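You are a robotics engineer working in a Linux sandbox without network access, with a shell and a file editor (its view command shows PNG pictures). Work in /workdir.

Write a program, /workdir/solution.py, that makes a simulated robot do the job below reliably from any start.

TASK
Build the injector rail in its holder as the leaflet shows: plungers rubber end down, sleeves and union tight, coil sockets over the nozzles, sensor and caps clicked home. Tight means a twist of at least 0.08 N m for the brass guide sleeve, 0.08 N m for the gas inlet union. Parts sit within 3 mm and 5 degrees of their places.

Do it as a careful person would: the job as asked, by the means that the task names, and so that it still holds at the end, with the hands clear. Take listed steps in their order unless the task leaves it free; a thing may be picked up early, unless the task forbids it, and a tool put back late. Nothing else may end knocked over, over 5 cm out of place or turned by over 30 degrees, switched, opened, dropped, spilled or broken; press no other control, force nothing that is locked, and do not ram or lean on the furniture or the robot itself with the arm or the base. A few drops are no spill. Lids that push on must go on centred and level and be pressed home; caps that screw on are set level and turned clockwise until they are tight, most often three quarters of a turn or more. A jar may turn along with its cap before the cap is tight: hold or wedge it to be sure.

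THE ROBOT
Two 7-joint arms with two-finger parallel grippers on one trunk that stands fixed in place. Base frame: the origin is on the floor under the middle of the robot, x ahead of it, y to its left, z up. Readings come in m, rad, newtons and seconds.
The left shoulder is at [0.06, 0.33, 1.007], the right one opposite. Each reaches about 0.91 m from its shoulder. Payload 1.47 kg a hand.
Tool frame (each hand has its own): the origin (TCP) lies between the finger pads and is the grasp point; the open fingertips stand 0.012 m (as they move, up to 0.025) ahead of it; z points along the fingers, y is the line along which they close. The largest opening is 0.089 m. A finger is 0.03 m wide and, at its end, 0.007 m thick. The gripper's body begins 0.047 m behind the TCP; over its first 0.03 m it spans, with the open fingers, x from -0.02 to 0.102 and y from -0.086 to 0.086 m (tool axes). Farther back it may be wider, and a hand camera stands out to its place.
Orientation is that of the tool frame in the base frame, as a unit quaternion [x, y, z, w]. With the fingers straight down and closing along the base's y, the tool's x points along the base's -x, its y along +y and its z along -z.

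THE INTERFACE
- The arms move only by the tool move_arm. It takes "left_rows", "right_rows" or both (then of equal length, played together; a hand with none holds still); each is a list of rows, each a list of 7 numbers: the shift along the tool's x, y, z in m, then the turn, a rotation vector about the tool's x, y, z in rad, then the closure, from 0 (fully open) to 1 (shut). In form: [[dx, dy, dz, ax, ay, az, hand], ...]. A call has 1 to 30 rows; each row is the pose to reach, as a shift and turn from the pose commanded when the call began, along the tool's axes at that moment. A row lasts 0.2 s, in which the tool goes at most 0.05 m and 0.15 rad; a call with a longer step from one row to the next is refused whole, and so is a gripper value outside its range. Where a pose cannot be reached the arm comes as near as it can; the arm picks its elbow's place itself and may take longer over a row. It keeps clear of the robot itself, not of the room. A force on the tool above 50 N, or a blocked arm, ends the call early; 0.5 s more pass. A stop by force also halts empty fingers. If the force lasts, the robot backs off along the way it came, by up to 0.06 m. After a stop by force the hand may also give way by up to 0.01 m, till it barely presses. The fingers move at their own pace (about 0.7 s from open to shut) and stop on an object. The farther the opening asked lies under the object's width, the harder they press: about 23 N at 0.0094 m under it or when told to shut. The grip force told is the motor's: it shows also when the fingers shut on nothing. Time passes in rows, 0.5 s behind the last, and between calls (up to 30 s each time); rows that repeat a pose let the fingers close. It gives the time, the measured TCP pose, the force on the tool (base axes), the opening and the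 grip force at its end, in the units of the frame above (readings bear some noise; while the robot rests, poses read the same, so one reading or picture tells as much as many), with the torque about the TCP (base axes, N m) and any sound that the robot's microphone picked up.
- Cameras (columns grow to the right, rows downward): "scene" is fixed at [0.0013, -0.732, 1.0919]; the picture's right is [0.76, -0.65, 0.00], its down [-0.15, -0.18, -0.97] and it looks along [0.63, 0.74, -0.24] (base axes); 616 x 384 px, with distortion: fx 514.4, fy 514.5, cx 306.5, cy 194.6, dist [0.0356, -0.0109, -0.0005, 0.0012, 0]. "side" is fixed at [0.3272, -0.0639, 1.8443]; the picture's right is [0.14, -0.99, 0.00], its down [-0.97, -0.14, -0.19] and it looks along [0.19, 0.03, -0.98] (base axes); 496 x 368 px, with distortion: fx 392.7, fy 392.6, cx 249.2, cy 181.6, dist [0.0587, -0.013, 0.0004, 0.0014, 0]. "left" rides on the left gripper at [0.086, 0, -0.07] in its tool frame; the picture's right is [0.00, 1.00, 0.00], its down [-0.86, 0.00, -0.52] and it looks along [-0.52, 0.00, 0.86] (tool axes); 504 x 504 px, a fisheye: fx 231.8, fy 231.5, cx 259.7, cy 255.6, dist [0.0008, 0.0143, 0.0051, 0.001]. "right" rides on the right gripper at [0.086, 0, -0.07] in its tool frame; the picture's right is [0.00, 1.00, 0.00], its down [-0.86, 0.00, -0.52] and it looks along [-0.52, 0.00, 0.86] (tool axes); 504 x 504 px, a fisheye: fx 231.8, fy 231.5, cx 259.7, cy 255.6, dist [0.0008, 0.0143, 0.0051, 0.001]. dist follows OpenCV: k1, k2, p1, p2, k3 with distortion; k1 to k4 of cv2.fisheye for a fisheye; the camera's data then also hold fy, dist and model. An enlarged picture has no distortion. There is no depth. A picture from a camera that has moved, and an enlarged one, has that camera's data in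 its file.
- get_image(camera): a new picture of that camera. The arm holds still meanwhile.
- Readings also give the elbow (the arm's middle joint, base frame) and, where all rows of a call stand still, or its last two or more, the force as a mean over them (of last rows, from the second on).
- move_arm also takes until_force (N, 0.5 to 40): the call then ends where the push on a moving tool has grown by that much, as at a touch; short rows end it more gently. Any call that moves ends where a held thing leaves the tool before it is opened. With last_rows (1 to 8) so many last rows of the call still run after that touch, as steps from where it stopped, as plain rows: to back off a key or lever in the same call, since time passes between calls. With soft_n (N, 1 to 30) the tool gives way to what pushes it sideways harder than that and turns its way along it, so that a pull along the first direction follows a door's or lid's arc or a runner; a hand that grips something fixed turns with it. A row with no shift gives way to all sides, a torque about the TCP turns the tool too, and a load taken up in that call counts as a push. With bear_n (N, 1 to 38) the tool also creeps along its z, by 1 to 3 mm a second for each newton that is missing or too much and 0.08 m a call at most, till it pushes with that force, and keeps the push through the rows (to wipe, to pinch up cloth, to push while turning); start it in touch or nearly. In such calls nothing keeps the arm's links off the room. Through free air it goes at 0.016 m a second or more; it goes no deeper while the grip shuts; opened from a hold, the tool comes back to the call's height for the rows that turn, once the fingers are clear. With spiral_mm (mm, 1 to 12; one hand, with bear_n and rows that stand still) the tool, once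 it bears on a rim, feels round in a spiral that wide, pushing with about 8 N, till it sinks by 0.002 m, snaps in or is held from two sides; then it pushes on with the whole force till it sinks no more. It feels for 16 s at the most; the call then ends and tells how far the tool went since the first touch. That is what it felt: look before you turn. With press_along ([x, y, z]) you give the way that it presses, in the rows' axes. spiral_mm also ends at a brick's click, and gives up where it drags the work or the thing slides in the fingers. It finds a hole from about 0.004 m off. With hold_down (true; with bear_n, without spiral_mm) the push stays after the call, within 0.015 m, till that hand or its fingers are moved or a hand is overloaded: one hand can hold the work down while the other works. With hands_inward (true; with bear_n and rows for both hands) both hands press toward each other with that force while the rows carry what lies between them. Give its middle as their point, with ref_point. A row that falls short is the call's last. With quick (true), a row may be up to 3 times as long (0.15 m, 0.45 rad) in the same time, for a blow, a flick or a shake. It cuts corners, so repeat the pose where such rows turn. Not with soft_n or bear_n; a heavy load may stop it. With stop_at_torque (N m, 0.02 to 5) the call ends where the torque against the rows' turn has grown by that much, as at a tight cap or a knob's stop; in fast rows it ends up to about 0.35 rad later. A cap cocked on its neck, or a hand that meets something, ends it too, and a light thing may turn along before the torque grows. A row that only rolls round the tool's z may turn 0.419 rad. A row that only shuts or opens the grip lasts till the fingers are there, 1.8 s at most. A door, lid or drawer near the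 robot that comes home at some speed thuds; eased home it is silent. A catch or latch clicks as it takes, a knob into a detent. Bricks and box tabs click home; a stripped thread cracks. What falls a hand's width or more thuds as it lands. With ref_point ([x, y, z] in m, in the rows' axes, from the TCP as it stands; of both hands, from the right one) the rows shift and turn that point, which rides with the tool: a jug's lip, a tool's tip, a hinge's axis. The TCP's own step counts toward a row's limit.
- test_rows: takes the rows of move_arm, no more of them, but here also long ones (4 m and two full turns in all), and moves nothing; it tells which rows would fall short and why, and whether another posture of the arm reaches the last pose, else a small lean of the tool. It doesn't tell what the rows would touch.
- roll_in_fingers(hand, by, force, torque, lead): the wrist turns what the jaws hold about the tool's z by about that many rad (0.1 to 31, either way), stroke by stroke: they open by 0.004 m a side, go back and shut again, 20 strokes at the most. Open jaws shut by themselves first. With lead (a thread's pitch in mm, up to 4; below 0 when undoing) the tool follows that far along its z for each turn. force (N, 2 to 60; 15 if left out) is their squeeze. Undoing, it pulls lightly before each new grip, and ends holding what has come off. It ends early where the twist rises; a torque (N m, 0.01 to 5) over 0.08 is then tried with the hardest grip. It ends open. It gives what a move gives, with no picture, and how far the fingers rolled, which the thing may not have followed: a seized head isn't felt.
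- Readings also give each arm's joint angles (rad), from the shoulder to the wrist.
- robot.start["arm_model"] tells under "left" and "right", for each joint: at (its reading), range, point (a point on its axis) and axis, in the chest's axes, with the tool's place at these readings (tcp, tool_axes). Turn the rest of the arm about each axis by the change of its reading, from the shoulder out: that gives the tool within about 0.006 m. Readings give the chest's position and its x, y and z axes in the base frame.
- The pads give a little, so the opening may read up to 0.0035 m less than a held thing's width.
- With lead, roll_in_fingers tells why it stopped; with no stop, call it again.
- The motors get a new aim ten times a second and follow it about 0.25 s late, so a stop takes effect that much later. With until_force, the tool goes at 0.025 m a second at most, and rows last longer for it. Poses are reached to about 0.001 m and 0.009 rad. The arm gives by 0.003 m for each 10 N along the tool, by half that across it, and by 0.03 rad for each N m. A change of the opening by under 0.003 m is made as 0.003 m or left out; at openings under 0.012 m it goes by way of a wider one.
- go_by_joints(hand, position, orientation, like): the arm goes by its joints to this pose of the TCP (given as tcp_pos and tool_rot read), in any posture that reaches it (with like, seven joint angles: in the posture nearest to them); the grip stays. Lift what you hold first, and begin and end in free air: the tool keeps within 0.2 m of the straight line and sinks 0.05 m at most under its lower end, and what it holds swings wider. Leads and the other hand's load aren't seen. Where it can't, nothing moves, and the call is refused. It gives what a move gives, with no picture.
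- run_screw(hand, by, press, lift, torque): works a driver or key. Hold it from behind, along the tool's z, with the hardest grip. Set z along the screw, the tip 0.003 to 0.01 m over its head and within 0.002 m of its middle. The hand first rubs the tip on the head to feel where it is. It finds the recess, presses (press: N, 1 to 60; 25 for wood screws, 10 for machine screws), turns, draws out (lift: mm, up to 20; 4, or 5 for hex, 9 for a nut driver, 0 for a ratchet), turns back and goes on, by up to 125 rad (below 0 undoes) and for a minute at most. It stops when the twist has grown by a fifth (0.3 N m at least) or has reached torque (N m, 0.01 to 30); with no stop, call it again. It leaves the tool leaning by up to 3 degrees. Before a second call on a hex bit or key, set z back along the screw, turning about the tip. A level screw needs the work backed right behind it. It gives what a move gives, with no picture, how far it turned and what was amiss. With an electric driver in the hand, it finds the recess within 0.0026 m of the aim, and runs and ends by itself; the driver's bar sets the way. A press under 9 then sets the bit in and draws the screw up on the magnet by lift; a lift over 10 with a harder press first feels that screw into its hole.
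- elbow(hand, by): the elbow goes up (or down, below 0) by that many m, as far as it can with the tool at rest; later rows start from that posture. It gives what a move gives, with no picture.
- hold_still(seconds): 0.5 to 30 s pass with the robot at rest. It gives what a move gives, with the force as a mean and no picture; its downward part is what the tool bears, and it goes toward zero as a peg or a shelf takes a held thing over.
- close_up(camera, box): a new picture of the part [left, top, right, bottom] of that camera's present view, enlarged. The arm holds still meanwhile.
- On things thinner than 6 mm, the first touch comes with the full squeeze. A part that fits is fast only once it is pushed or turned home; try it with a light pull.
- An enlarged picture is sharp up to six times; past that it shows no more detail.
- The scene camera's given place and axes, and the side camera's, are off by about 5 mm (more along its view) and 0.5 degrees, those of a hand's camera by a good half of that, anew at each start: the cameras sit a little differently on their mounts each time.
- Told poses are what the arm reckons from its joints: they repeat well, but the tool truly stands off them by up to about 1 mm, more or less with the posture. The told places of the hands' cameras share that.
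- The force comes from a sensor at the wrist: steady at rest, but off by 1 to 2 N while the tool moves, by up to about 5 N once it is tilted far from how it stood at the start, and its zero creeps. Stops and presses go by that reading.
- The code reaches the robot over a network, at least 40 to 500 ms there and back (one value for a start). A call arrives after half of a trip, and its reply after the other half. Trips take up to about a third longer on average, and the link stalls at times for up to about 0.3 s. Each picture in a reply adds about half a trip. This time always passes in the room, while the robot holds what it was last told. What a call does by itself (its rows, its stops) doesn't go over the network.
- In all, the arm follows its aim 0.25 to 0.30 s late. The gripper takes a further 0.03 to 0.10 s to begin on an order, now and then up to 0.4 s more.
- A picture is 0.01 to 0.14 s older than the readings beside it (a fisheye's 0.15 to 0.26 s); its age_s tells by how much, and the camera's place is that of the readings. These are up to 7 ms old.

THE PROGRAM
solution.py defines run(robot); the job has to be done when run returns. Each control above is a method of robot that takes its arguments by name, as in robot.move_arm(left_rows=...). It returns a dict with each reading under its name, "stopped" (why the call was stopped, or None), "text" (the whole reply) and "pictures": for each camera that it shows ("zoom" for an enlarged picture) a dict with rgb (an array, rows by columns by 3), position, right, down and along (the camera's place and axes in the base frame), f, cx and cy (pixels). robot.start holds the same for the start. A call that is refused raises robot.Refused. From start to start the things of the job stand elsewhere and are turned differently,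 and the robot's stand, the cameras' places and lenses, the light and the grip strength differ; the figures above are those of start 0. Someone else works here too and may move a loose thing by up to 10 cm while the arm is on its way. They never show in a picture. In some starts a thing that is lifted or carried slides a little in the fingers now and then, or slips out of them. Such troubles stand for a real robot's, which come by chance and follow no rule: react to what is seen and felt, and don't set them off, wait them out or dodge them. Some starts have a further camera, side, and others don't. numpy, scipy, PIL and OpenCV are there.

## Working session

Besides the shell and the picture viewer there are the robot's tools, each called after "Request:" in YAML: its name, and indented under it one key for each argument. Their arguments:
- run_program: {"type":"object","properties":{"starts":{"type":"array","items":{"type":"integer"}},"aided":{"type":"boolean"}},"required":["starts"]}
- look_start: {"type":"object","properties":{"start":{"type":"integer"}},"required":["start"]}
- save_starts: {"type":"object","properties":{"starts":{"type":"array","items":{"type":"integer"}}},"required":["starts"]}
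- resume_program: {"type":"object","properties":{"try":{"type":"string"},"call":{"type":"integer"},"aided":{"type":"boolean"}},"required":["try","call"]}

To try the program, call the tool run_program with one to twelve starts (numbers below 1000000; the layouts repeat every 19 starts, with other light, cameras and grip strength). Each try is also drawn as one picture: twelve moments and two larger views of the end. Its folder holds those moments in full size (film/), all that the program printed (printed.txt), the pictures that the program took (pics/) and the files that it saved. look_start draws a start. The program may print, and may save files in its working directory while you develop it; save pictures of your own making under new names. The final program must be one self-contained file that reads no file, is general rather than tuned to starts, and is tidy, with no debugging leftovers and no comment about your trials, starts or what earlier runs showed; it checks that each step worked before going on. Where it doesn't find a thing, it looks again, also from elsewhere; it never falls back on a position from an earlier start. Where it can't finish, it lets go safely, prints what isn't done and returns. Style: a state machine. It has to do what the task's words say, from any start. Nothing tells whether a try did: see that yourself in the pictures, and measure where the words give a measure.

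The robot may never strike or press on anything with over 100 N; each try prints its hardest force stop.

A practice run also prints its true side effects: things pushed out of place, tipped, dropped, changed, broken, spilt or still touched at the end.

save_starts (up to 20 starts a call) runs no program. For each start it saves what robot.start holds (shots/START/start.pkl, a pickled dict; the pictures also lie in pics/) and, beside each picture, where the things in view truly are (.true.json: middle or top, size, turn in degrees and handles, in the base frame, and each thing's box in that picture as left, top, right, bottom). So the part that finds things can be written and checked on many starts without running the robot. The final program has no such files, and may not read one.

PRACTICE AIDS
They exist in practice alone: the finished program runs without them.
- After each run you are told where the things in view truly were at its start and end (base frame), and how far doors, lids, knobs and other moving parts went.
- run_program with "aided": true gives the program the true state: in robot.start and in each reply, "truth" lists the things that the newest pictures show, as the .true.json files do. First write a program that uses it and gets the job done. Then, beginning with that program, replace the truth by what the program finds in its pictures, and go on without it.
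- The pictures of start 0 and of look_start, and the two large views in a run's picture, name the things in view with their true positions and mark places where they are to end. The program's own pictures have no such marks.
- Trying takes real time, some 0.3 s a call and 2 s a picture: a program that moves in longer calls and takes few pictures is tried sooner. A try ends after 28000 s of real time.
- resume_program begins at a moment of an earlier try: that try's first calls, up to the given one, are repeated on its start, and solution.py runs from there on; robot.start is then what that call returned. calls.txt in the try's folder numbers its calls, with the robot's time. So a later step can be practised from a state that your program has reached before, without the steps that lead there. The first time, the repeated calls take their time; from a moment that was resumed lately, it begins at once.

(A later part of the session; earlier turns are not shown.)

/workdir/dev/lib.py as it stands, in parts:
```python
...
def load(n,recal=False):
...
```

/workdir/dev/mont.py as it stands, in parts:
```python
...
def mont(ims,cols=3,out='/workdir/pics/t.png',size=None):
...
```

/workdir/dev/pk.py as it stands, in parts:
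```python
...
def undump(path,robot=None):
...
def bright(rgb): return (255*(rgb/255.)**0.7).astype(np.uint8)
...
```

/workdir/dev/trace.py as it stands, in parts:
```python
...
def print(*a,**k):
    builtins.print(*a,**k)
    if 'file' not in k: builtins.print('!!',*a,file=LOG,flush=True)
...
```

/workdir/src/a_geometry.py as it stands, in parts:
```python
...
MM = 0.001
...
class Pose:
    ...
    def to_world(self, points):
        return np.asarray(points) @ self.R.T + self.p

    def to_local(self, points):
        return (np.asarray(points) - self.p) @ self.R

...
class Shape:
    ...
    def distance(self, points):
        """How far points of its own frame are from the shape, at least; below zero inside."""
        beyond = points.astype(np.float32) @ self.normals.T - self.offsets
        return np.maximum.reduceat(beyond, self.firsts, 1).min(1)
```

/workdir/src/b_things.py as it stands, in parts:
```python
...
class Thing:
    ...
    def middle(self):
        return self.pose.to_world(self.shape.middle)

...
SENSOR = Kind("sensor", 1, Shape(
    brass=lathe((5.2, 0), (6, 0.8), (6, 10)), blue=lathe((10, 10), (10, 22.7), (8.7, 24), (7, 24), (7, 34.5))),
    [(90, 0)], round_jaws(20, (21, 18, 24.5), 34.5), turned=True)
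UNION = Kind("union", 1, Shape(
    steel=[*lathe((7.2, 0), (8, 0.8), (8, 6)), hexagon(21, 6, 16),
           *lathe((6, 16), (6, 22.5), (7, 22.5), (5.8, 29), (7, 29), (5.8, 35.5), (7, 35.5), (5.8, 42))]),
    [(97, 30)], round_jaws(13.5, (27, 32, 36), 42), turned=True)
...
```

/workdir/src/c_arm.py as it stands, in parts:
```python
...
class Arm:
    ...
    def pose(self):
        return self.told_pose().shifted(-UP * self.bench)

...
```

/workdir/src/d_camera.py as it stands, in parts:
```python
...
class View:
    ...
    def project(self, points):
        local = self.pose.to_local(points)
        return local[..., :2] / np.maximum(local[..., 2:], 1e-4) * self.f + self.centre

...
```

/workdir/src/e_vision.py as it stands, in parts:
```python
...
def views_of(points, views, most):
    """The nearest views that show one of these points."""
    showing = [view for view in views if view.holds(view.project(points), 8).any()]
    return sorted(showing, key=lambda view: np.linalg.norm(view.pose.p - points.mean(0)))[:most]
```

View /workdir/pics/t.png

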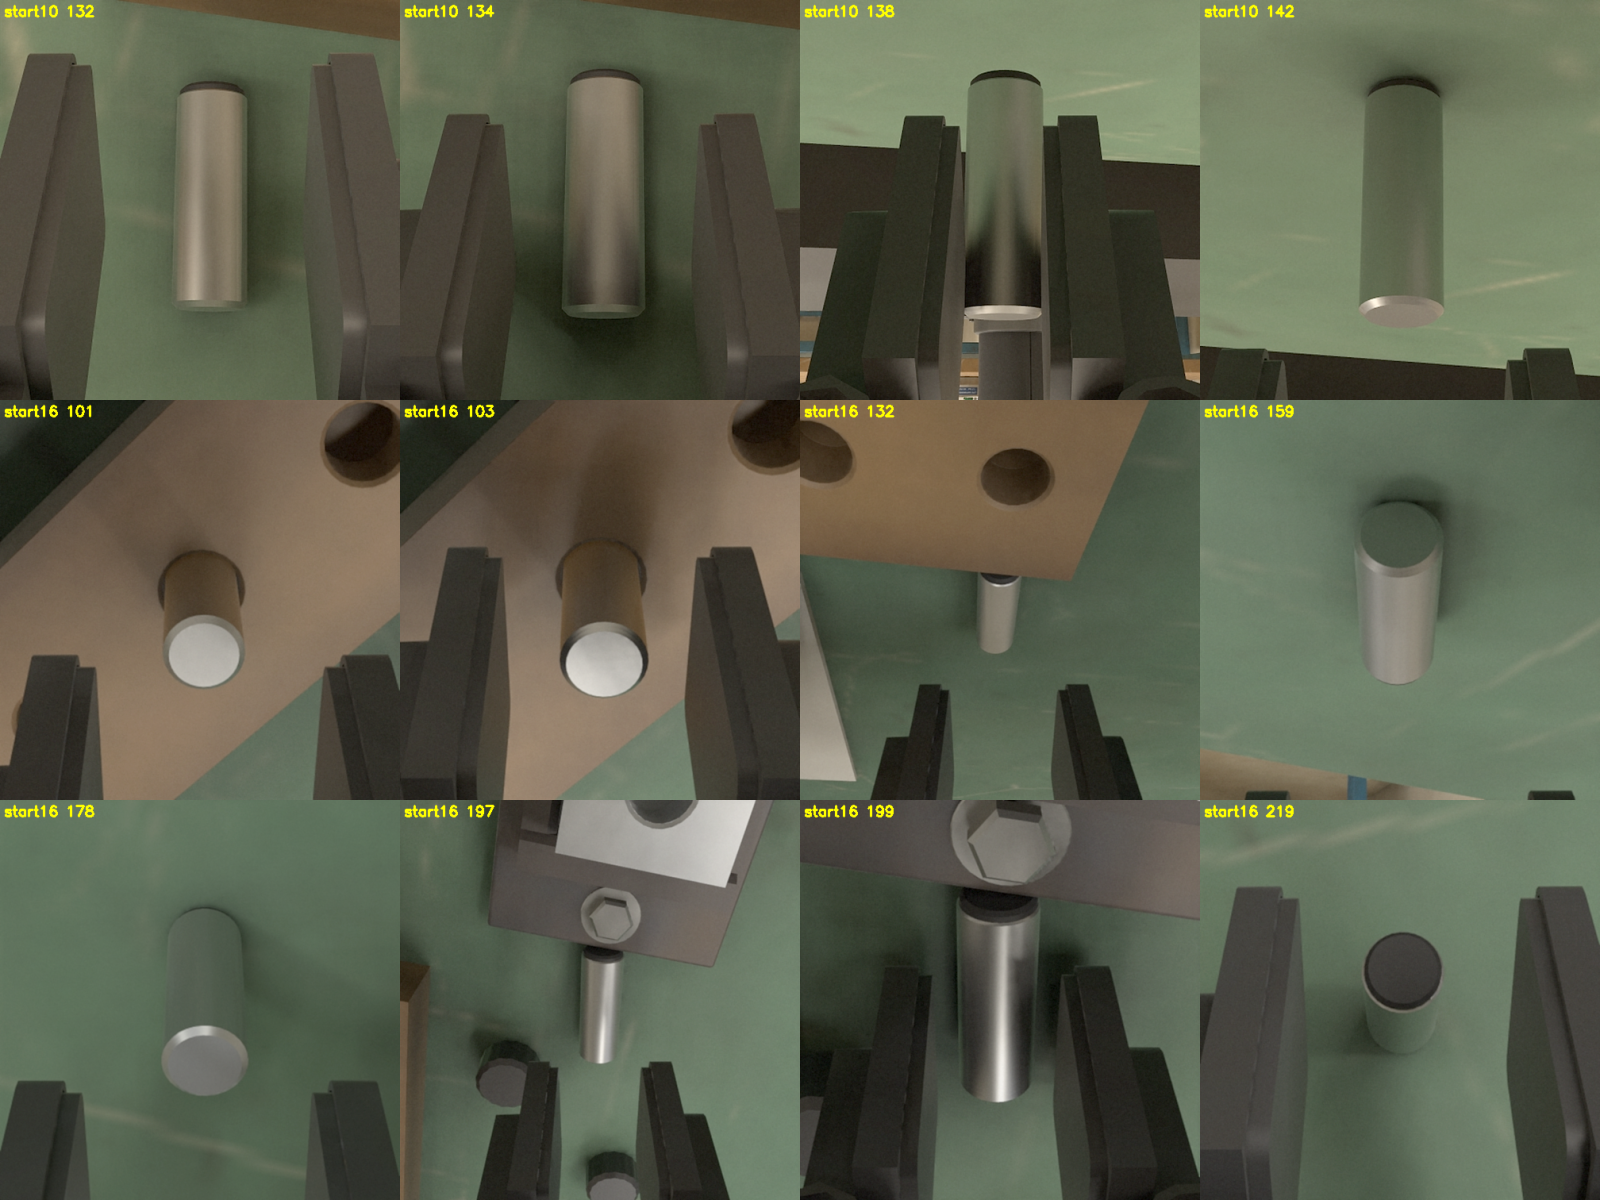

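```bash
cd /workdir; cat dev/t6.py; ls data/s8; cat > dev/t8.py <<'E'
exec(open('/workdir/dev/lib.py').read())
ims=[]
for n,kind in ((8,SENSOR),(9,SENSOR),(13,UNION)):
    V=load(n); sc=undump(glob.glob(f'/workdir/data/s{n}/scene*.pkl')[0]); things=sc.things if hasattr(sc,'things') else sc
    t=[t for t in things if t.kind is kind][0]; print(n,t.middle,t.pose.axis,[(o.kind.name,round(float(o.shape.distance(o.pose.to_local(t.pose.to_world(t.shape.cloud))).min()/MM),1)) for o in things if o is not t and np.linalg.norm(o.middle-t.middle)<o.shape.radius+0.07])
    for v in views_of(t.middle[None],V,2):
        c=v.project(t.middle).astype(int); im=cv2.copyMakeBorder(bright(v.rgb),120,120,120,120,0); ims.append(cv2.resize(im[c[1]:c[1]+240,c[0]:c[0]+240],None,fx=2,fy=2,interpolation=cv2.INTER_CUBIC))
ims+=[cv2.imread('/workdir/runs/024_start11/'+f)[...,::-1] for f in ('0073_search_3.jpg','0078_approach_rail_5.jpg')]
mont(ims,4,size=400)
E
python dev/t8.py
```

```text
exec(open('/workdir/dev/lib.py').read())
class R: pass
def scene(n):
    T,b=pickle.load(open(f'/workdir/data/s{n}/scene.pkl','rb')); S=Scene(); K={k.name:k for k in KINDS}
    sol=lambda c:Solid(c[:len(c)//2]/MM,c[len(c)//2:]/MM)
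    S.bench=Shape(bench=[sol(b)])
    for nm,p,Rm,c in T: S.things.append(Thing(K.get(nm) or Kind('clutter',0,Shape(spacing=5,steel=[sol(c)])),Pose(p,Rm)))
    st=pickle.load(open(f'/workdir/shots/{n}/start.pkl','rb')); r=R(); r.start=st
    return S,[Arm(r,h,st) for h in HANDS]
def setpose(a,p):
    a.readings[a.hand+'_tcp_pos']=p.p+UP*0.74; a.readings[a.hand+'_tool_rot']=Rotation.from_matrix(p.R).as_quat()
def go(n):
    S,arms=scene(n); P=Planner(S,arms); out=[]; t0=time.time()
    for step in STEPS:
        o=step.kind.name[:3]+':'
        for it in range(16):
            seats=[s for s in S.seats if s.kind is step.kind and not s.part]
            if not seats: break
            tr=P.next_transfer(seats)
            if not tr: o+=' FAIL'+str([p.middle for p in S.loose() if p.kind is step.kind]); break
            g=tr.grip; tr.thing.pose=tr.goal
            for a in arms: setpose(a,tr.tool_at_goal if a is g.hand else Pose((0.3,0.52*a.side,0.32),tool_axes(1.3*a.side)))
            o+=' '+('['+tr.thing.kind.name[:3]+']' if tr.thing.kind is not step.kind else '')+g.hand.hand[0]+('' if tr.seat else '(%d,%d,%d)'%(g.jaws,round(np.degrees(g.lean)),round(np.degrees(angle_between(tr.tool_at_goal.axis,-UP)))))+('!' if g.opening<g.width(tr.thing)+.007 else '')
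            if tr.seat: tr.seat.part=tr.thing; o+=';'
        out.append(o)
    print(n,'t%.0f'%(time.time()-t0),' '.join(out),flush=True)
if __name__=='__main__':
  for n in eval(sys.argv[1]): go(n)
cal.pkl
cal2.pkl
calls.txt
film
film.png
log.pkl
pics
printed.txt
scene.pkl
solution.pyTraceback (most recent call last):
  File "/workdir/dev/t8.py", line 5, in <module>
    t=[t for t in things if t.kind is kind][0]; print(n,t.middle,t.pose.axis,[(o.kind.name,round(float(o.shape.distance(o.pose.to_local(t.pose.to_world(t.shape.cloud))).min()/MM),1)) for o in things if o is not t and np.linalg.norm(o.middle-t.middle)<o.shape.radius+0.07])
                            ^^^^^^
AttributeError: 'list' object has no attribute 'kind'
```

View /workdir/pics/t.png

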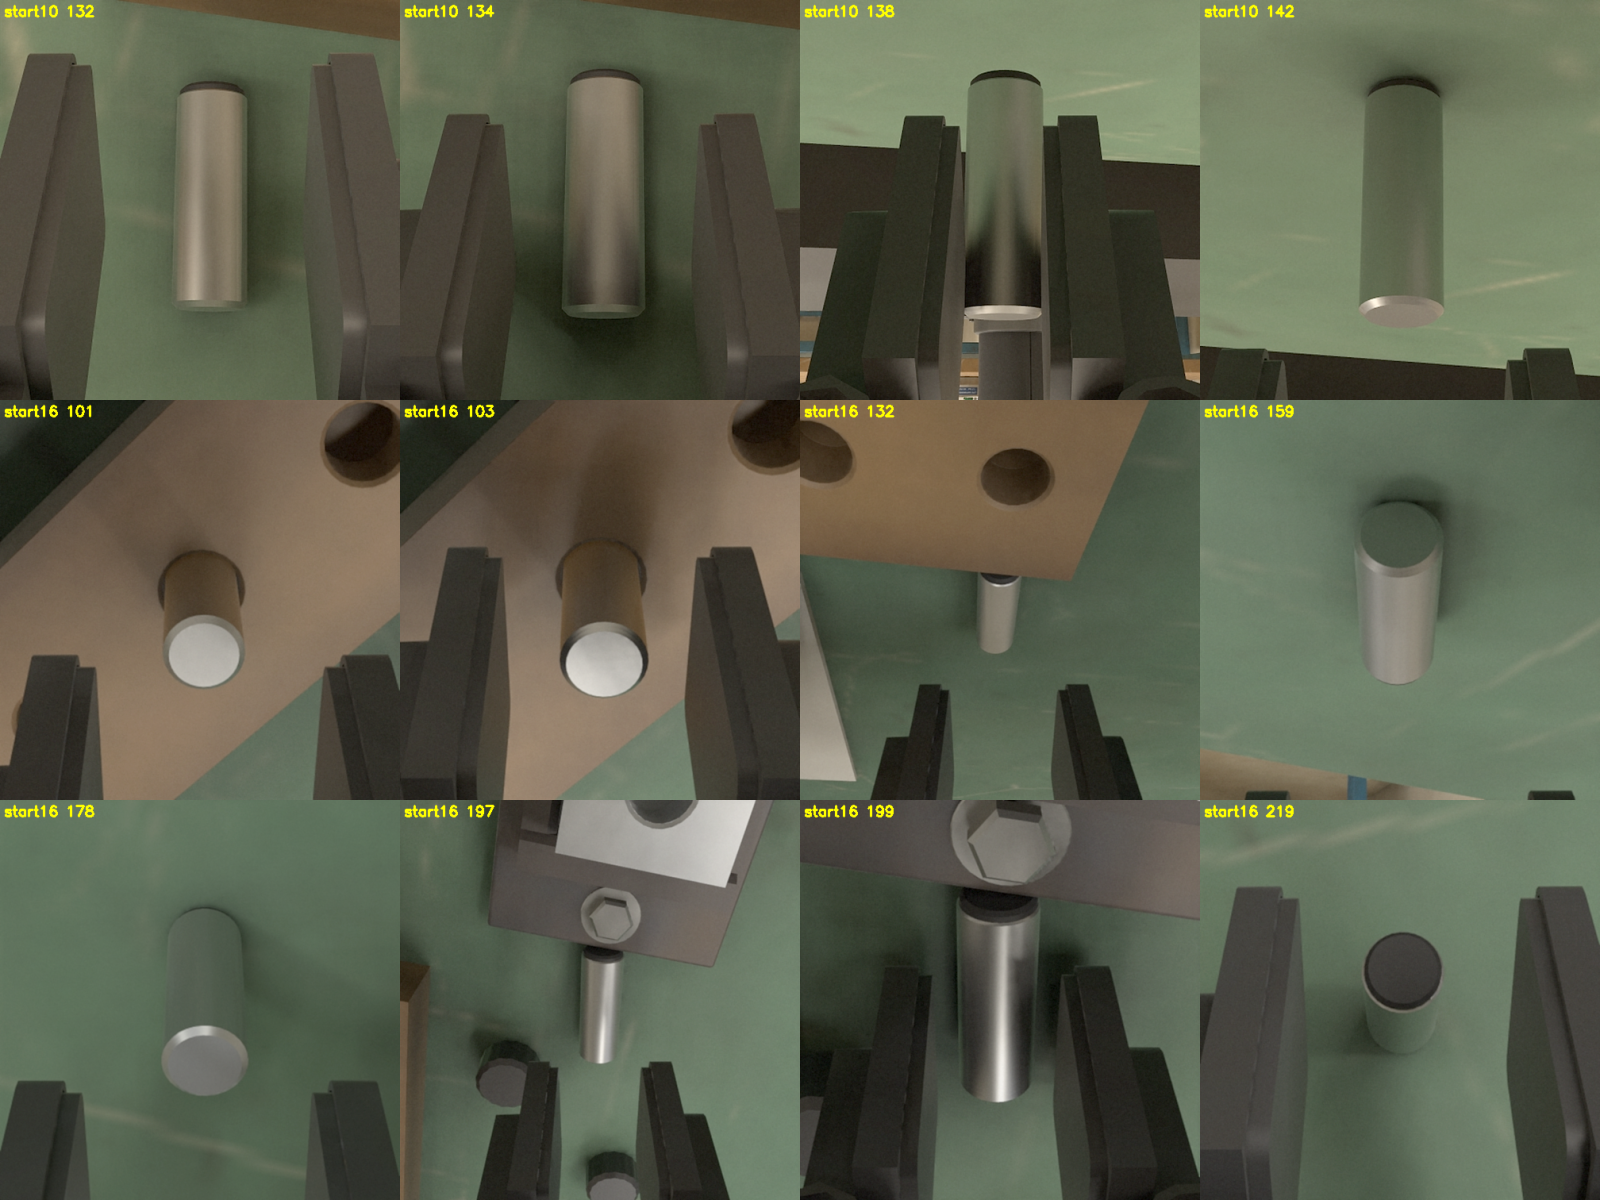

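```bash
cd /workdir; sed -i "1s/.*/__name__='x'; exec(open('\/workdir\/dev\/t6.py').read())/; s/sc=undump(.*/things=scene(n)[0].things/" dev/t8.py; rm pics/t.png; python dev/t8.py
```

```text
8 [0.65 0.28 0.01] [-0.84 -0.55 -0.  ] [('block', 6.0), ('plunger', 25.9), ('plunger', 25.5)]
9 [0.76 0.42 0.01] [-0.16 -0.99  0.  ] [('block', 2.5), ('plunger', 28.6), ('plunger', 25.6)]
13 [ 0.68 -0.05  0.01] [-0.13 -0.98 -0.12] [('leaflet', 114.0), ('holder', 1.0), ('coil', 40.2), ('cap', 21.0)]
```

View /workdir/pics/t.png

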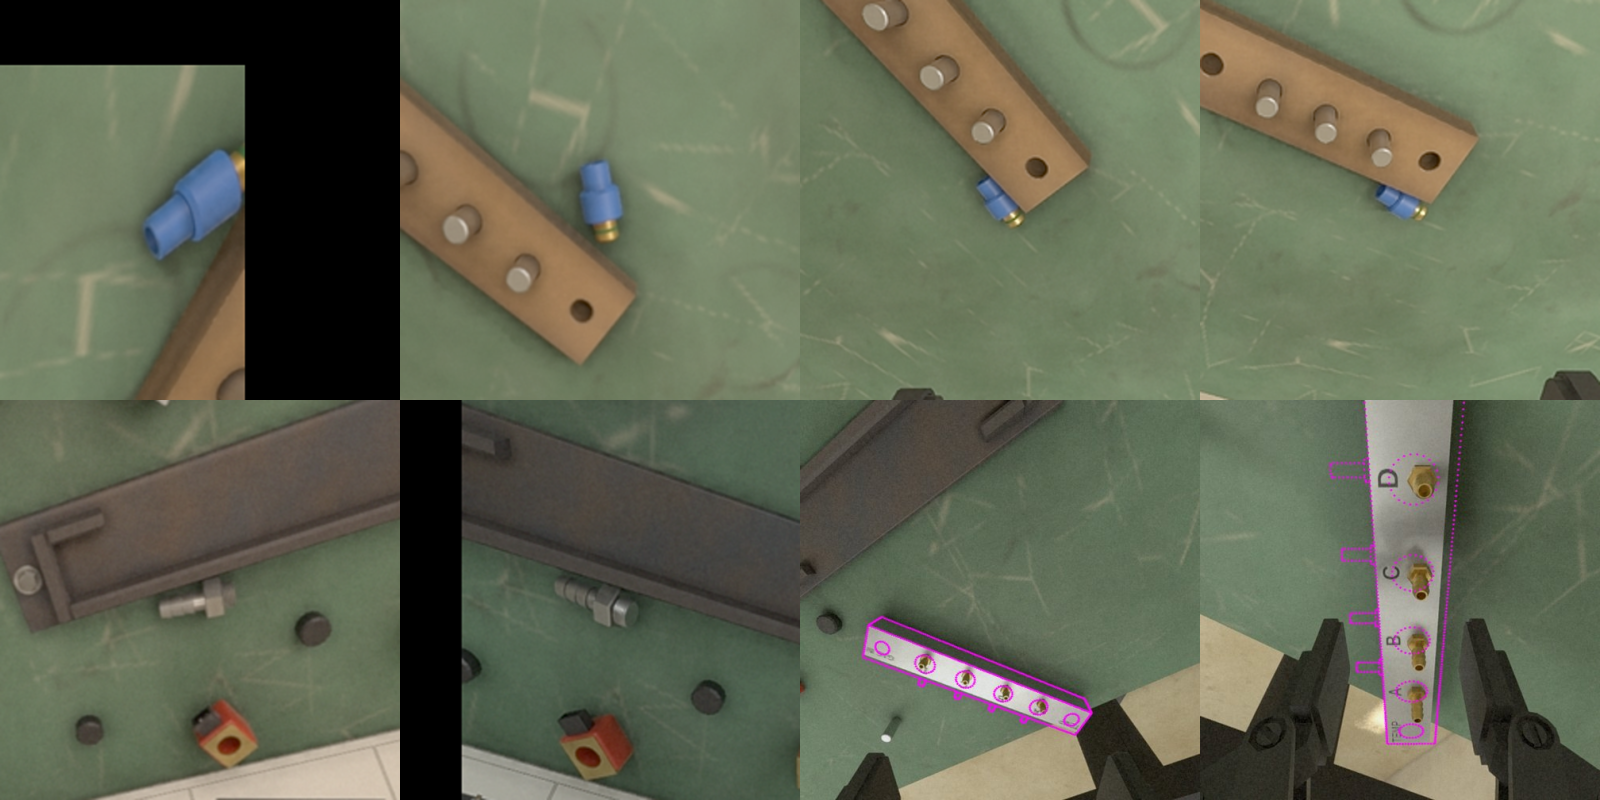

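```bash
cd /workdir; wc -l src/*; cat src/a_geometry.py src/b_things.py
```

```text
  229 src/a_geometry.py
  204 src/b_things.py
  151 src/c_arm.py
  213 src/d_camera.py
  150 src/e_vision.py
  205 src/f_scene.py
  237 src/g_planner.py
  190 src/h_hand.py
  327 src/i_job.py
    6 src/z_run.py
 1912 total
"""Builds the four-cylinder injector rail in its holder, step by step as the leaflet shows.

The hand cameras are calibrated against the bench, every thing is found by colour and then measured by
fitting its edges, and a state machine takes each part from where it rests to its seat.
Lengths are in m, except in the drawings of the shapes, which are in mm.
"""
from contextlib import suppress
from dataclasses import dataclass
from enum import Enum, auto
from functools import cached_property, lru_cache
from itertools import islice

import cv2
import numpy as np
from scipy.optimize import least_squares
from scipy.spatial import cKDTree
from scipy.spatial.transform import Rotation

MM = 0.001
EX, EY, UP = np.eye(3)
HANDS = ("left", "right")


# ---------------------------------------------------------------- poses

def turn(vector):
    return Rotation.from_rotvec(vector).as_matrix()


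def turn_vector(matrix):
    return Rotation.from_matrix(matrix).as_rotvec()


def unit(vector):
    return vector / np.maximum(np.linalg.norm(vector, axis=-1, keepdims=True), 1e-12)


def level(angle):
    """The level direction at this angle from the base's x."""
    return np.array([np.cos(angle), np.sin(angle), 0.0])


def heading(vector):
    return float(np.arctan2(vector[1], vector[0]))


def angle_between(a, b):
    return float(np.arccos(np.clip(unit(a) @ unit(b), -1, 1)))


def grid(*axes):
    """Every combination of the given values, one to a row."""
    return np.stack(np.meshgrid(*axes, indexing="ij"), -1).reshape(-1, len(axes))


def shortest_turn(a, b):
    """The smallest rotation that takes direction a to direction b."""
    return turn(unit(np.cross(a, b)) * angle_between(a, b))


class Pose:
    """A place p with axes R."""

    def __init__(self, p=(0, 0, 0), R=None):
        self.p = np.array(p, float)
        self.R = np.eye(3) if R is None else np.array(R, float)

    def __matmul__(self, other):
        return Pose(self.p + self.R @ other.p, self.R @ other.R)

    def inverse(self):
        back = np.linalg.inv(self.R)
        return Pose(-back @ self.p, back)

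    def to_world(self, points):
        return np.asarray(points) @ self.R.T + self.p

    def to_local(self, points):
        return (np.asarray(points) - self.p) @ self.R

    def shifted(self, shift):
        return Pose(self.p + shift, self.R)

    def turned(self, matrix, about):
        return Pose(about + matrix @ (self.p - about), matrix @ self.R)

    @property
    def axis(self):
        return self.R[:, 2]


# ---------------------------------------------------------------- shapes

class Solid:
    """A convex solid between two matching rings of corners. Of a smooth one's sides only the outline shows."""

    def __init__(self, low, high, smooth=False):
        self.low, self.high, self.smooth = np.array(low, float) * MM, np.array(high, float) * MM, smooth
        self.corners = np.vstack([self.low, self.high])
        middle = self.corners.mean(0)
        sides = np.cross(np.roll(self.low, -1, 0) - self.low, self.high - self.low)
        ends = [np.cross(ring[1] - ring[0], ring[2] - ring[1]) for ring in (self.low, self.high)]
        normals = unit(np.vstack([sides, *ends]))
        anchors = np.vstack([self.low, self.low[0], self.high[0]])
        self.normals = normals * np.sign(((anchors - middle) * normals).sum(1))[:, None]
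        self.offsets = (self.normals * anchors).sum(1)

    def moved(self, shift, swing=(0, 0, 0)):
        place = Pose(shift, turn(swing))
        return Solid(place.to_world(self.low / MM), place.to_world(self.high / MM), self.smooth)

    def edges(self):
        """Each edge as its two ends, the normals of its two faces and whether it is sharp."""
        count = len(self.low)
        for i in range(count):
            after, side = (i + 1) % count, self.normals[i]
            yield self.low[i], self.low[after], side, self.normals[count], True
            yield self.high[i], self.high[after], side, self.normals[count + 1], True
            yield self.low[i], self.high[i], side, self.normals[(i - 1) % count], not self.smooth

    def triangles(self):
        """Its faces as triangles, each with its normal as a fourth row."""
        count = len(self.low)
        for i in range(count):
            after = (i + 1) % count
            yield self.low[i], self.low[after], self.high[i], self.normals[i]
            yield self.low[after], self.high[after], self.high[i], self.normals[i]
            yield self.low[i], self.low[after], self.low.mean(0), self.normals[count]
            yield self.high[i], self.high[after], self.high.mean(0), self.normals[count + 1]


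def ring(radius, z, x=0.0, corners=24):
    angles = np.arange(corners) * 2 * np.pi / corners
    return np.c_[x + radius * np.cos(angles), radius * np.sin(angles), np.full(corners, z)]


def lathe(*profile, x=0.0, corners=24):
    """A turned body from its (radius, z) profile."""
    swell = 1 + (np.pi / corners) ** 2 / 3
    return [Solid(ring(r0 * swell, z0, x, corners), ring(r1 * swell, z1, x, corners), True)
            for (r0, z0), (r1, z1) in zip(profile, profile[1:]) if z1 > z0]


def hexagon(across, z0, z1):
    radius = across / np.sqrt(3)
    return Solid(ring(radius, z0, corners=6), ring(radius, z1, corners=6))


def prism(x0, x1, outline):
    """A bar along x with this (y, z) outline."""
    return Solid([(x0, *corner) for corner in outline], [(x1, *corner) for corner in outline])


def box(x0, x1, y0, y1, z0, z1):
    return prism(x0, x1, [(y0, z0), (y1, z0), (y1, z1), (y0, z1)])


class Shape:
    """Convex solids listed by their colour, and the rims (radius, x, z, which way they face) of holes along z."""

    def __init__(self, rims=(), spacing=1.5, **paints):
        self.rims, self.spacing = rims, spacing * MM
        self.solids = [solid for solids in paints.values() for solid in solids]
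        self.colours = [colour for colour, solids in paints.items() for _ in solids]
        self.normals = np.vstack([solid.normals for solid in self.solids]).astype(np.float32)
        self.offsets = np.concatenate([solid.offsets for solid in self.solids]).astype(np.float32)
        self.firsts = np.cumsum([0] + [len(solid.offsets) for solid in self.solids[:-1]])
        self.corners = np.vstack([solid.corners for solid in self.solids])
        bulks = [np.ptp(solid.corners, axis=0).prod() for solid in self.solids]
        self.middle = np.average([solid.corners.mean(0) for solid in self.solids], 0, bulks)
        self.radius = np.linalg.norm(self.corners - self.middle, axis=1).max()

    @cached_property
    def edges(self):
        """Points along all edges, with their tangents, their two faces' normals, their sharpness and their length."""
        edges = [edge for solid in self.solids for edge in solid.edges()]
        for radius, x, z, facing in self.rims:
            rim = ring(radius * 1.006, z, x) * MM
            edges += [(a, b, facing * UP, facing * UP, True) for a, b in zip(rim, np.roll(rim, -1, 0))]
        starts, ends, first, second, sharp = (np.array(column) for column in zip(*edges))
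        lengths = np.linalg.norm(ends - starts, axis=1)
        counts = np.maximum(1, np.round(lengths / self.spacing)).astype(int)
        edge = np.repeat(np.arange(len(counts)), counts)
        part = np.concatenate([(np.arange(count) + 0.5) / count for count in counts])
        return (starts[edge] + (ends - starts)[edge] * part[:, None], unit(ends - starts)[edge],
                first[edge], second[edge], sharp[edge], (lengths / counts)[edge])

    @cached_property
    def skin(self):
        """Points spread evenly over the outside, with their normals and colours."""
        faces = [(face, colour) for solid, colour in zip(self.solids, self.colours) for face in solid.triangles()]
        a, b, c, normals = np.array([face for face, _ in faces]).transpose(1, 0, 2)
        areas = np.cumsum(np.linalg.norm(np.cross(b - a, c - a), axis=1)) / 2
        steps = np.arange(int(areas[-1] / (1.5 * self.spacing) ** 2)) + 0.5
        face = np.searchsorted(areas, steps / len(steps) * areas[-1])
        u, v = np.sqrt(steps * 0.7549 % 1)[:, None], (steps * 0.5698 % 1)[:, None]
        points = a[face] + u * (b - a)[face] + u * v * (c - b)[face]
        outside = self.distance(points + 0.2 * MM * normals[face]) > 0
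        for radius, x, z, _ in self.rims:
            outside &= np.linalg.norm(points / MM - (x, 0, z), axis=1) > radius
        return points[outside], normals[face][outside], np.array([colour for _, colour in faces])[face][outside]

    @cached_property
    def cloud(self):
        """Points on its faces and sharp edges, to check clearances with."""
        return np.vstack([self.skin[0], self.edges[0][self.edges[4]]])

    def hides(self, points, eye, grow=-0.12 * MM):
        """Which of these points the shape covers, seen from the eye (all in its own frame)."""
        near = points.astype(np.float32) @ self.normals.T - self.offsets - np.float32(grow)
        far = eye.astype(np.float32) @ self.normals.T - self.offsets - np.float32(grow)
        with np.errstate(divide="ignore", invalid="ignore"):
            crossing = near / (near - far)
        enter = np.where(near > 0, np.where(far > 0, 2, crossing), 0)
        leave = np.where((near <= 0) & (far > 0), crossing, 1)
        return (np.maximum.reduceat(enter, self.firsts, 1) < np.minimum.reduceat(leave, self.firsts, 1)).any(1)

    def edges_seen(self, eye):
        """The points, tangents and lengths of the edges that show from the eye."""
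        points, tangents, first, second, sharp, lengths = self.edges
        first, second = (((eye - points) * normals).sum(1) > 0 for normals in (first, second))
        index = np.flatnonzero((first != second) | (first & sharp))
        index = index[~self.hides(points[index], eye)]
        return points[index], tangents[index], lengths[index]

    def distance(self, points):
        """How far points of its own frame are from the shape, at least; below zero inside."""
        beyond = points.astype(np.float32) @ self.normals.T - self.offsets
        return np.maximum.reduceat(beyond, self.firsts, 1).min(1)


# ---------------------------------------------------------------- the things of the job

class Kind:
    """A sort of thing.

    rests: each (tilt, spin) in degrees in which it can rest besides upright.
    jaws: where it can be gripped, as (closing direction, width, middle); the first is the grip for seating it.
    A turned thing looks the same all round its z, and a closing direction of None is any across that.
    """

    def __init__(self, name, count, shape, rests=(), jaws=(), turned=False):
        self.name, self.count, self.shape, self.turned = name, count, shape, turned
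        self.jaws = [(closing, width * MM, np.array(middle) * MM) for closing, width, middle in jaws]
        self.rests = []
        for tilt, spin in ((0, 0), *rests):
            axes = turn(EY * np.radians(tilt)) @ turn(UP * np.radians(spin))
            self.rests.append(Pose(-axes @ shape.middle * (1, 1, 0) - UP * (shape.corners @ axes[2]).min(), axes))


class Thing:
    """One thing, where it was last seen."""

    def __init__(self, kind, pose):
        self.kind, self.shape, self.pose = kind, kind.shape, pose

    @property
    def middle(self):
        return self.pose.to_world(self.shape.middle)

    @property
    def bottom(self):
        return self.pose.to_world(self.shape.corners)[:, 2].min()

    @property
    def top(self):
        return self.pose.to_world(self.shape.corners)[:, 2].max()

    @property
    def tilt(self):
        return angle_between(self.pose.axis, UP)

    @property
    def nearest_rest(self):
        """The way of resting that it is nearest to."""
        rests = self.kind.rests
        if self.kind.turned:
            spin = Pose(R=turn(UP * (np.pi - heading(self.pose.R[2]))))
            rests = [Pose(R=turn(EY * angle_between(rest.axis, UP))) @ spin for rest in rests]
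        return max(rests, key=lambda rest: rest.R[2] @ self.pose.R[2])


def wall(x0, x1, inner, outer):
    """A wall of the holder, chamfered on its inner side."""
    return prism(x0, x1, [(inner, 8), (outer, 8), (outer, 22), (inner + 2 * np.sign(inner), 22), (inner, 20)])


def round_jaws(width, heights, length):
    """Grips across a turned part at these heights, and the one from end to end."""
    return [*((None, width, (0, 0, height)) for height in heights), (UP, length, (0, 0, length / 2))]


STATIONS = (-63, -21, 21, 63)
SENSOR_PORT, UNION_PORT = -104.5, 104.5
RAIL_HEIGHT, HOLDER_FLOOR, BLOCK_HEIGHT, BLOCK_HOLE_FLOOR = 30, 8, 22, 10
BLOCK_HOLES = (-72, -36, 0, 36, 72)

LEAFLET = Kind("leaflet", 1, Shape(spacing=8, steel=[prism(-212, 212, [(0, 0), (190, 0), (147, 265)])]))
HOLDER = Kind("holder", 1, Shape(
    spacing=2.5,
    black=[box(-150, 150, -31.2, 31.2, 0, HOLDER_FLOOR), wall(-121, 121, 17.4, 25),
           wall(-121, -90.7, -17.4, -25), wall(90.7, 121, -17.4, -25),
           *(wall(-25, 25, 120.7, 129.6).moved((0, 0, 0), UP * side * np.pi / 2) for side in (-1, 1))],
    steel=[*lathe((7.8, 8), (7.8, 9.5), x=-140.6), *lathe((7.8, 8), (7.8, 9.5), x=140.6)]))
BLOCK = Kind("block", 1, Shape(
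    [(7, x, BLOCK_HEIGHT, 1) for x in BLOCK_HOLES], 2.5, wood=[box(-90, 90, -26, 26, 0, BLOCK_HEIGHT)]))
RAIL = Kind("rail", 1, Shape(
    [(6.4, SENSOR_PORT, RAIL_HEIGHT, 1), (8.2, UNION_PORT, RAIL_HEIGHT, 1),
     *((9.6, x, RAIL_HEIGHT, 1) for x in STATIONS)], 2,
    steel=[box(-120, 120, -17, 17, 0, RAIL_HEIGHT)],
    brass=[solid.moved((x, -17, 10.5), EX * np.pi / 2) for x in STATIONS
           for solid in lathe((5, 0), (5, 4), (3, 4), (3, 19), corners=12)]),
    jaws=[(EY, 34, (0, 0, 24.5))])
PLUNGER = Kind("plunger", 4, Shape(
    spacing=1.2, black=lathe((5, 0), (5, 1.5)), steel=lathe((6, 1.5), (6, 35), (5.1, 36))),
    [(90, 0)], round_jaws(12, (30, 26, 18, 8), 36), turned=True)
SLEEVE = Kind("sleeve", 4, Shape(
    [(6.6, 0, 0, -1)],
    brass=[*lathe((8.2, 0), (9, 0.8), (9, 6)), hexagon(22, 6, 14),
           *lathe((8, 14), (8, 44), (7, 45), (5, 45), (5, 51), (4, 52))]),
    [(95.6, 30)], round_jaws(16, (37, 33, 28, 41), 52), turned=True)
SENSOR = Kind("sensor", 1, Shape(
    brass=lathe((5.2, 0), (6, 0.8), (6, 10)), blue=lathe((10, 10), (10, 22.7), (8.7, 24), (7, 24), (7, 34.5))),
    [(90, 0)], round_jaws(20, (21, 18, 24.5), 34.5), turned=True)
UNION = Kind("union", 1, Shape(
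    steel=[*lathe((7.2, 0), (8, 0.8), (8, 6)), hexagon(21, 6, 16),
           *lathe((6, 16), (6, 22.5), (7, 22.5), (5.8, 29), (7, 29), (5.8, 35.5), (7, 35.5), (5.8, 42))]),
    [(97, 30)], round_jaws(13.5, (27, 32, 36), 42), turned=True)
COIL = Kind("coil", 4, Shape(
    [(8.2, 0, 30.5, 1), (8.2, 0, 0, -1)],
    brass=[box(-12, 12, -13, 15.5, 0, 1.5), box(-12, 12, -13, 15.5, 29, 30.5), box(-12, 12, 13.5, 15.5, 1.5, 29)],
    red=[box(-14, 14, -15, 13.5, 1.5, 29)], black=[box(-8, 8, -27, -15, 17, 26.4)]),
    [(90, 0), (90, 180), (90, -90), (180, 0)],
    [(EX, 28, (0, 0, 26.5)), (EY, 42.5, (0, -5.75, 23)), (EX, 28, (0, 0, 7))])
CAP = Kind("cap", 4, Shape(spacing=1.2, black=lathe((9.9, 0), (9.9, 10.5), (8.4, 12))),
           [(90, 0)], round_jaws(19.8, (9.5, 3), 12), turned=True)
SMALL_PARTS = (COIL, SENSOR, SLEEVE, UNION, CAP, PLUNGER)
KINDS = (LEAFLET, HOLDER, BLOCK, RAIL, *SMALL_PARTS)


@dataclass
class Step:
    """A step of the leaflet, in mm: its places along the rail and the height of a part's foot when it is home,
    when it first meets what it goes into, and when it is in but not yet fastened."""
    kind: Kind
    places: tuple
    home: float
    entry: float
    loose: float
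    fastening: str = None


STEPS = (
    Step(RAIL, (0,), 0, 14, 0),
    Step(PLUNGER, STATIONS, 14, 30, 14),
    Step(SLEEVE, STATIONS, 25, 50, 29, "screw"),
    Step(SENSOR, (SENSOR_PORT,), 20, 30, 22, "click"),
    Step(UNION, (UNION_PORT,), 24, 30, 28.5, "screw"),
    Step(COIL, STATIONS, 39, 77, 39),
    Step(CAP, STATIONS, 70, 77, 71, "click"))


class Seat:
    """The place of one part in the finished rail. depth and slack are its entry and its loose height over home."""

    def __init__(self, step, place, scene):
        self.kind, self.fastening, self.scene = step.kind, step.fastening, scene
        self.offset = Pose(np.array([place, 0, step.home]) * MM)
        self.depth, self.slack = (step.entry - step.home) * MM, (step.loose - step.home) * MM
        self.name = step.kind.name + (f" {'ABCD'[step.places.index(place)]}" if len(step.places) > 1 else "")
        self.part = None

    @property
    def pose(self):
        if self.kind is RAIL:
            return self.scene.all(HOLDER)[0].pose.shifted(UP * HOLDER_FLOOR * MM)
        return self.scene.all(RAIL)[0].pose @ self.offset

    def pose_for(self, thing, height=0.0):
        """The pose of a part at a height over home; a turned one keeps its spin."""
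        home = self.pose
        axes = shortest_turn(thing.pose.axis, home.axis) @ thing.pose.R if self.kind.turned else home.R
        return Pose(home.p + home.axis * height, axes)

    def misses(self, thing):
        """How far a part is beside its seat, how high over it, and by what angle it is turned from it."""
        miss = self.pose_for(thing).inverse() @ thing.pose
        return np.linalg.norm(miss.p[:2]), miss.p[2], np.linalg.norm(turn_vector(miss.R))

    def take(self, part):
        """Counts a part as home. The rail stays where it was measured; the others are centred on their places."""
        self.part, home = part, self.pose
        axes = shortest_turn(part.pose.axis, home.axis) @ part.pose.R
        part.pose = Pose((*part.pose.p[:2], home.p[2]) if self.kind is RAIL else home.p, axes)

    def holds(self, thing):
        """Whether a part is in this seat at all, home or not."""
        aside, height, _ = self.misses(thing)
        return thing.kind is self.kind and aside < 2.5 * MM and height < self.depth and thing.tilt < np.radians(6)


# ---------------------------------------------------------------- the gripper's shape

WRIST = Shape(steel=lathe((35, -55), (55, -25), (55, 25), (35, 55), corners=8))


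def finger_tip(opening):
    """How far ahead of the TCP the fingertips stand."""
    return np.sqrt(0.055 ** 2 - (opening / 2 - 0.009) ** 2) - 0.0297


@lru_cache(maxsize=None)
def _hand_shapes(opening):
    half, tip = opening / 2, finger_tip(opening * MM) / MM
    pad = [(-16, tip - 40), (16, tip - 40), (16, tip - 2), (14, tip), (-14, tip), (-16, tip - 2)]
    links = [(half + 3, tip - 40), (half + 17, tip - 36), (half + 42, tip - 64), (45, -98), (10, -80)]
    finger = [Solid(*([(x, y, z) for x, z in pad] for y in (half, half + 6.5))),
              box(-8, 8, half + 6.5, half + 13, tip - 40, tip - 14), prism(-17, 17, links)]
    palm = Solid(*([(x * a, y * b, z) for a, b in ((1, 1), (1, -1), (-1, -1), (-1, 1))]
                   for x, y, z in ((20, 45, -47), (38, 55, -115))))
    front = finger + [solid.moved((0, 0, 0), UP * np.pi) for solid in finger] + [palm]
    rear = [*lathe((48, -300), (48, -115), corners=8), box(62, 103, -25, 25, -100, -47), box(20, 70, -15, 15, -140, -75)]
    return Shape(black=front), Shape(black=front + rear)


def finger_shape(opening):
    """What the hand camera sees of its gripper, in the tool frame."""
    return _hand_shapes(round(opening / MM * 2) / 2)[0]


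def hand_shape(opening):
    """The whole gripper with its camera, in the tool frame."""
    return _hand_shapes(round(opening / MM * 2) / 2)[1]
```

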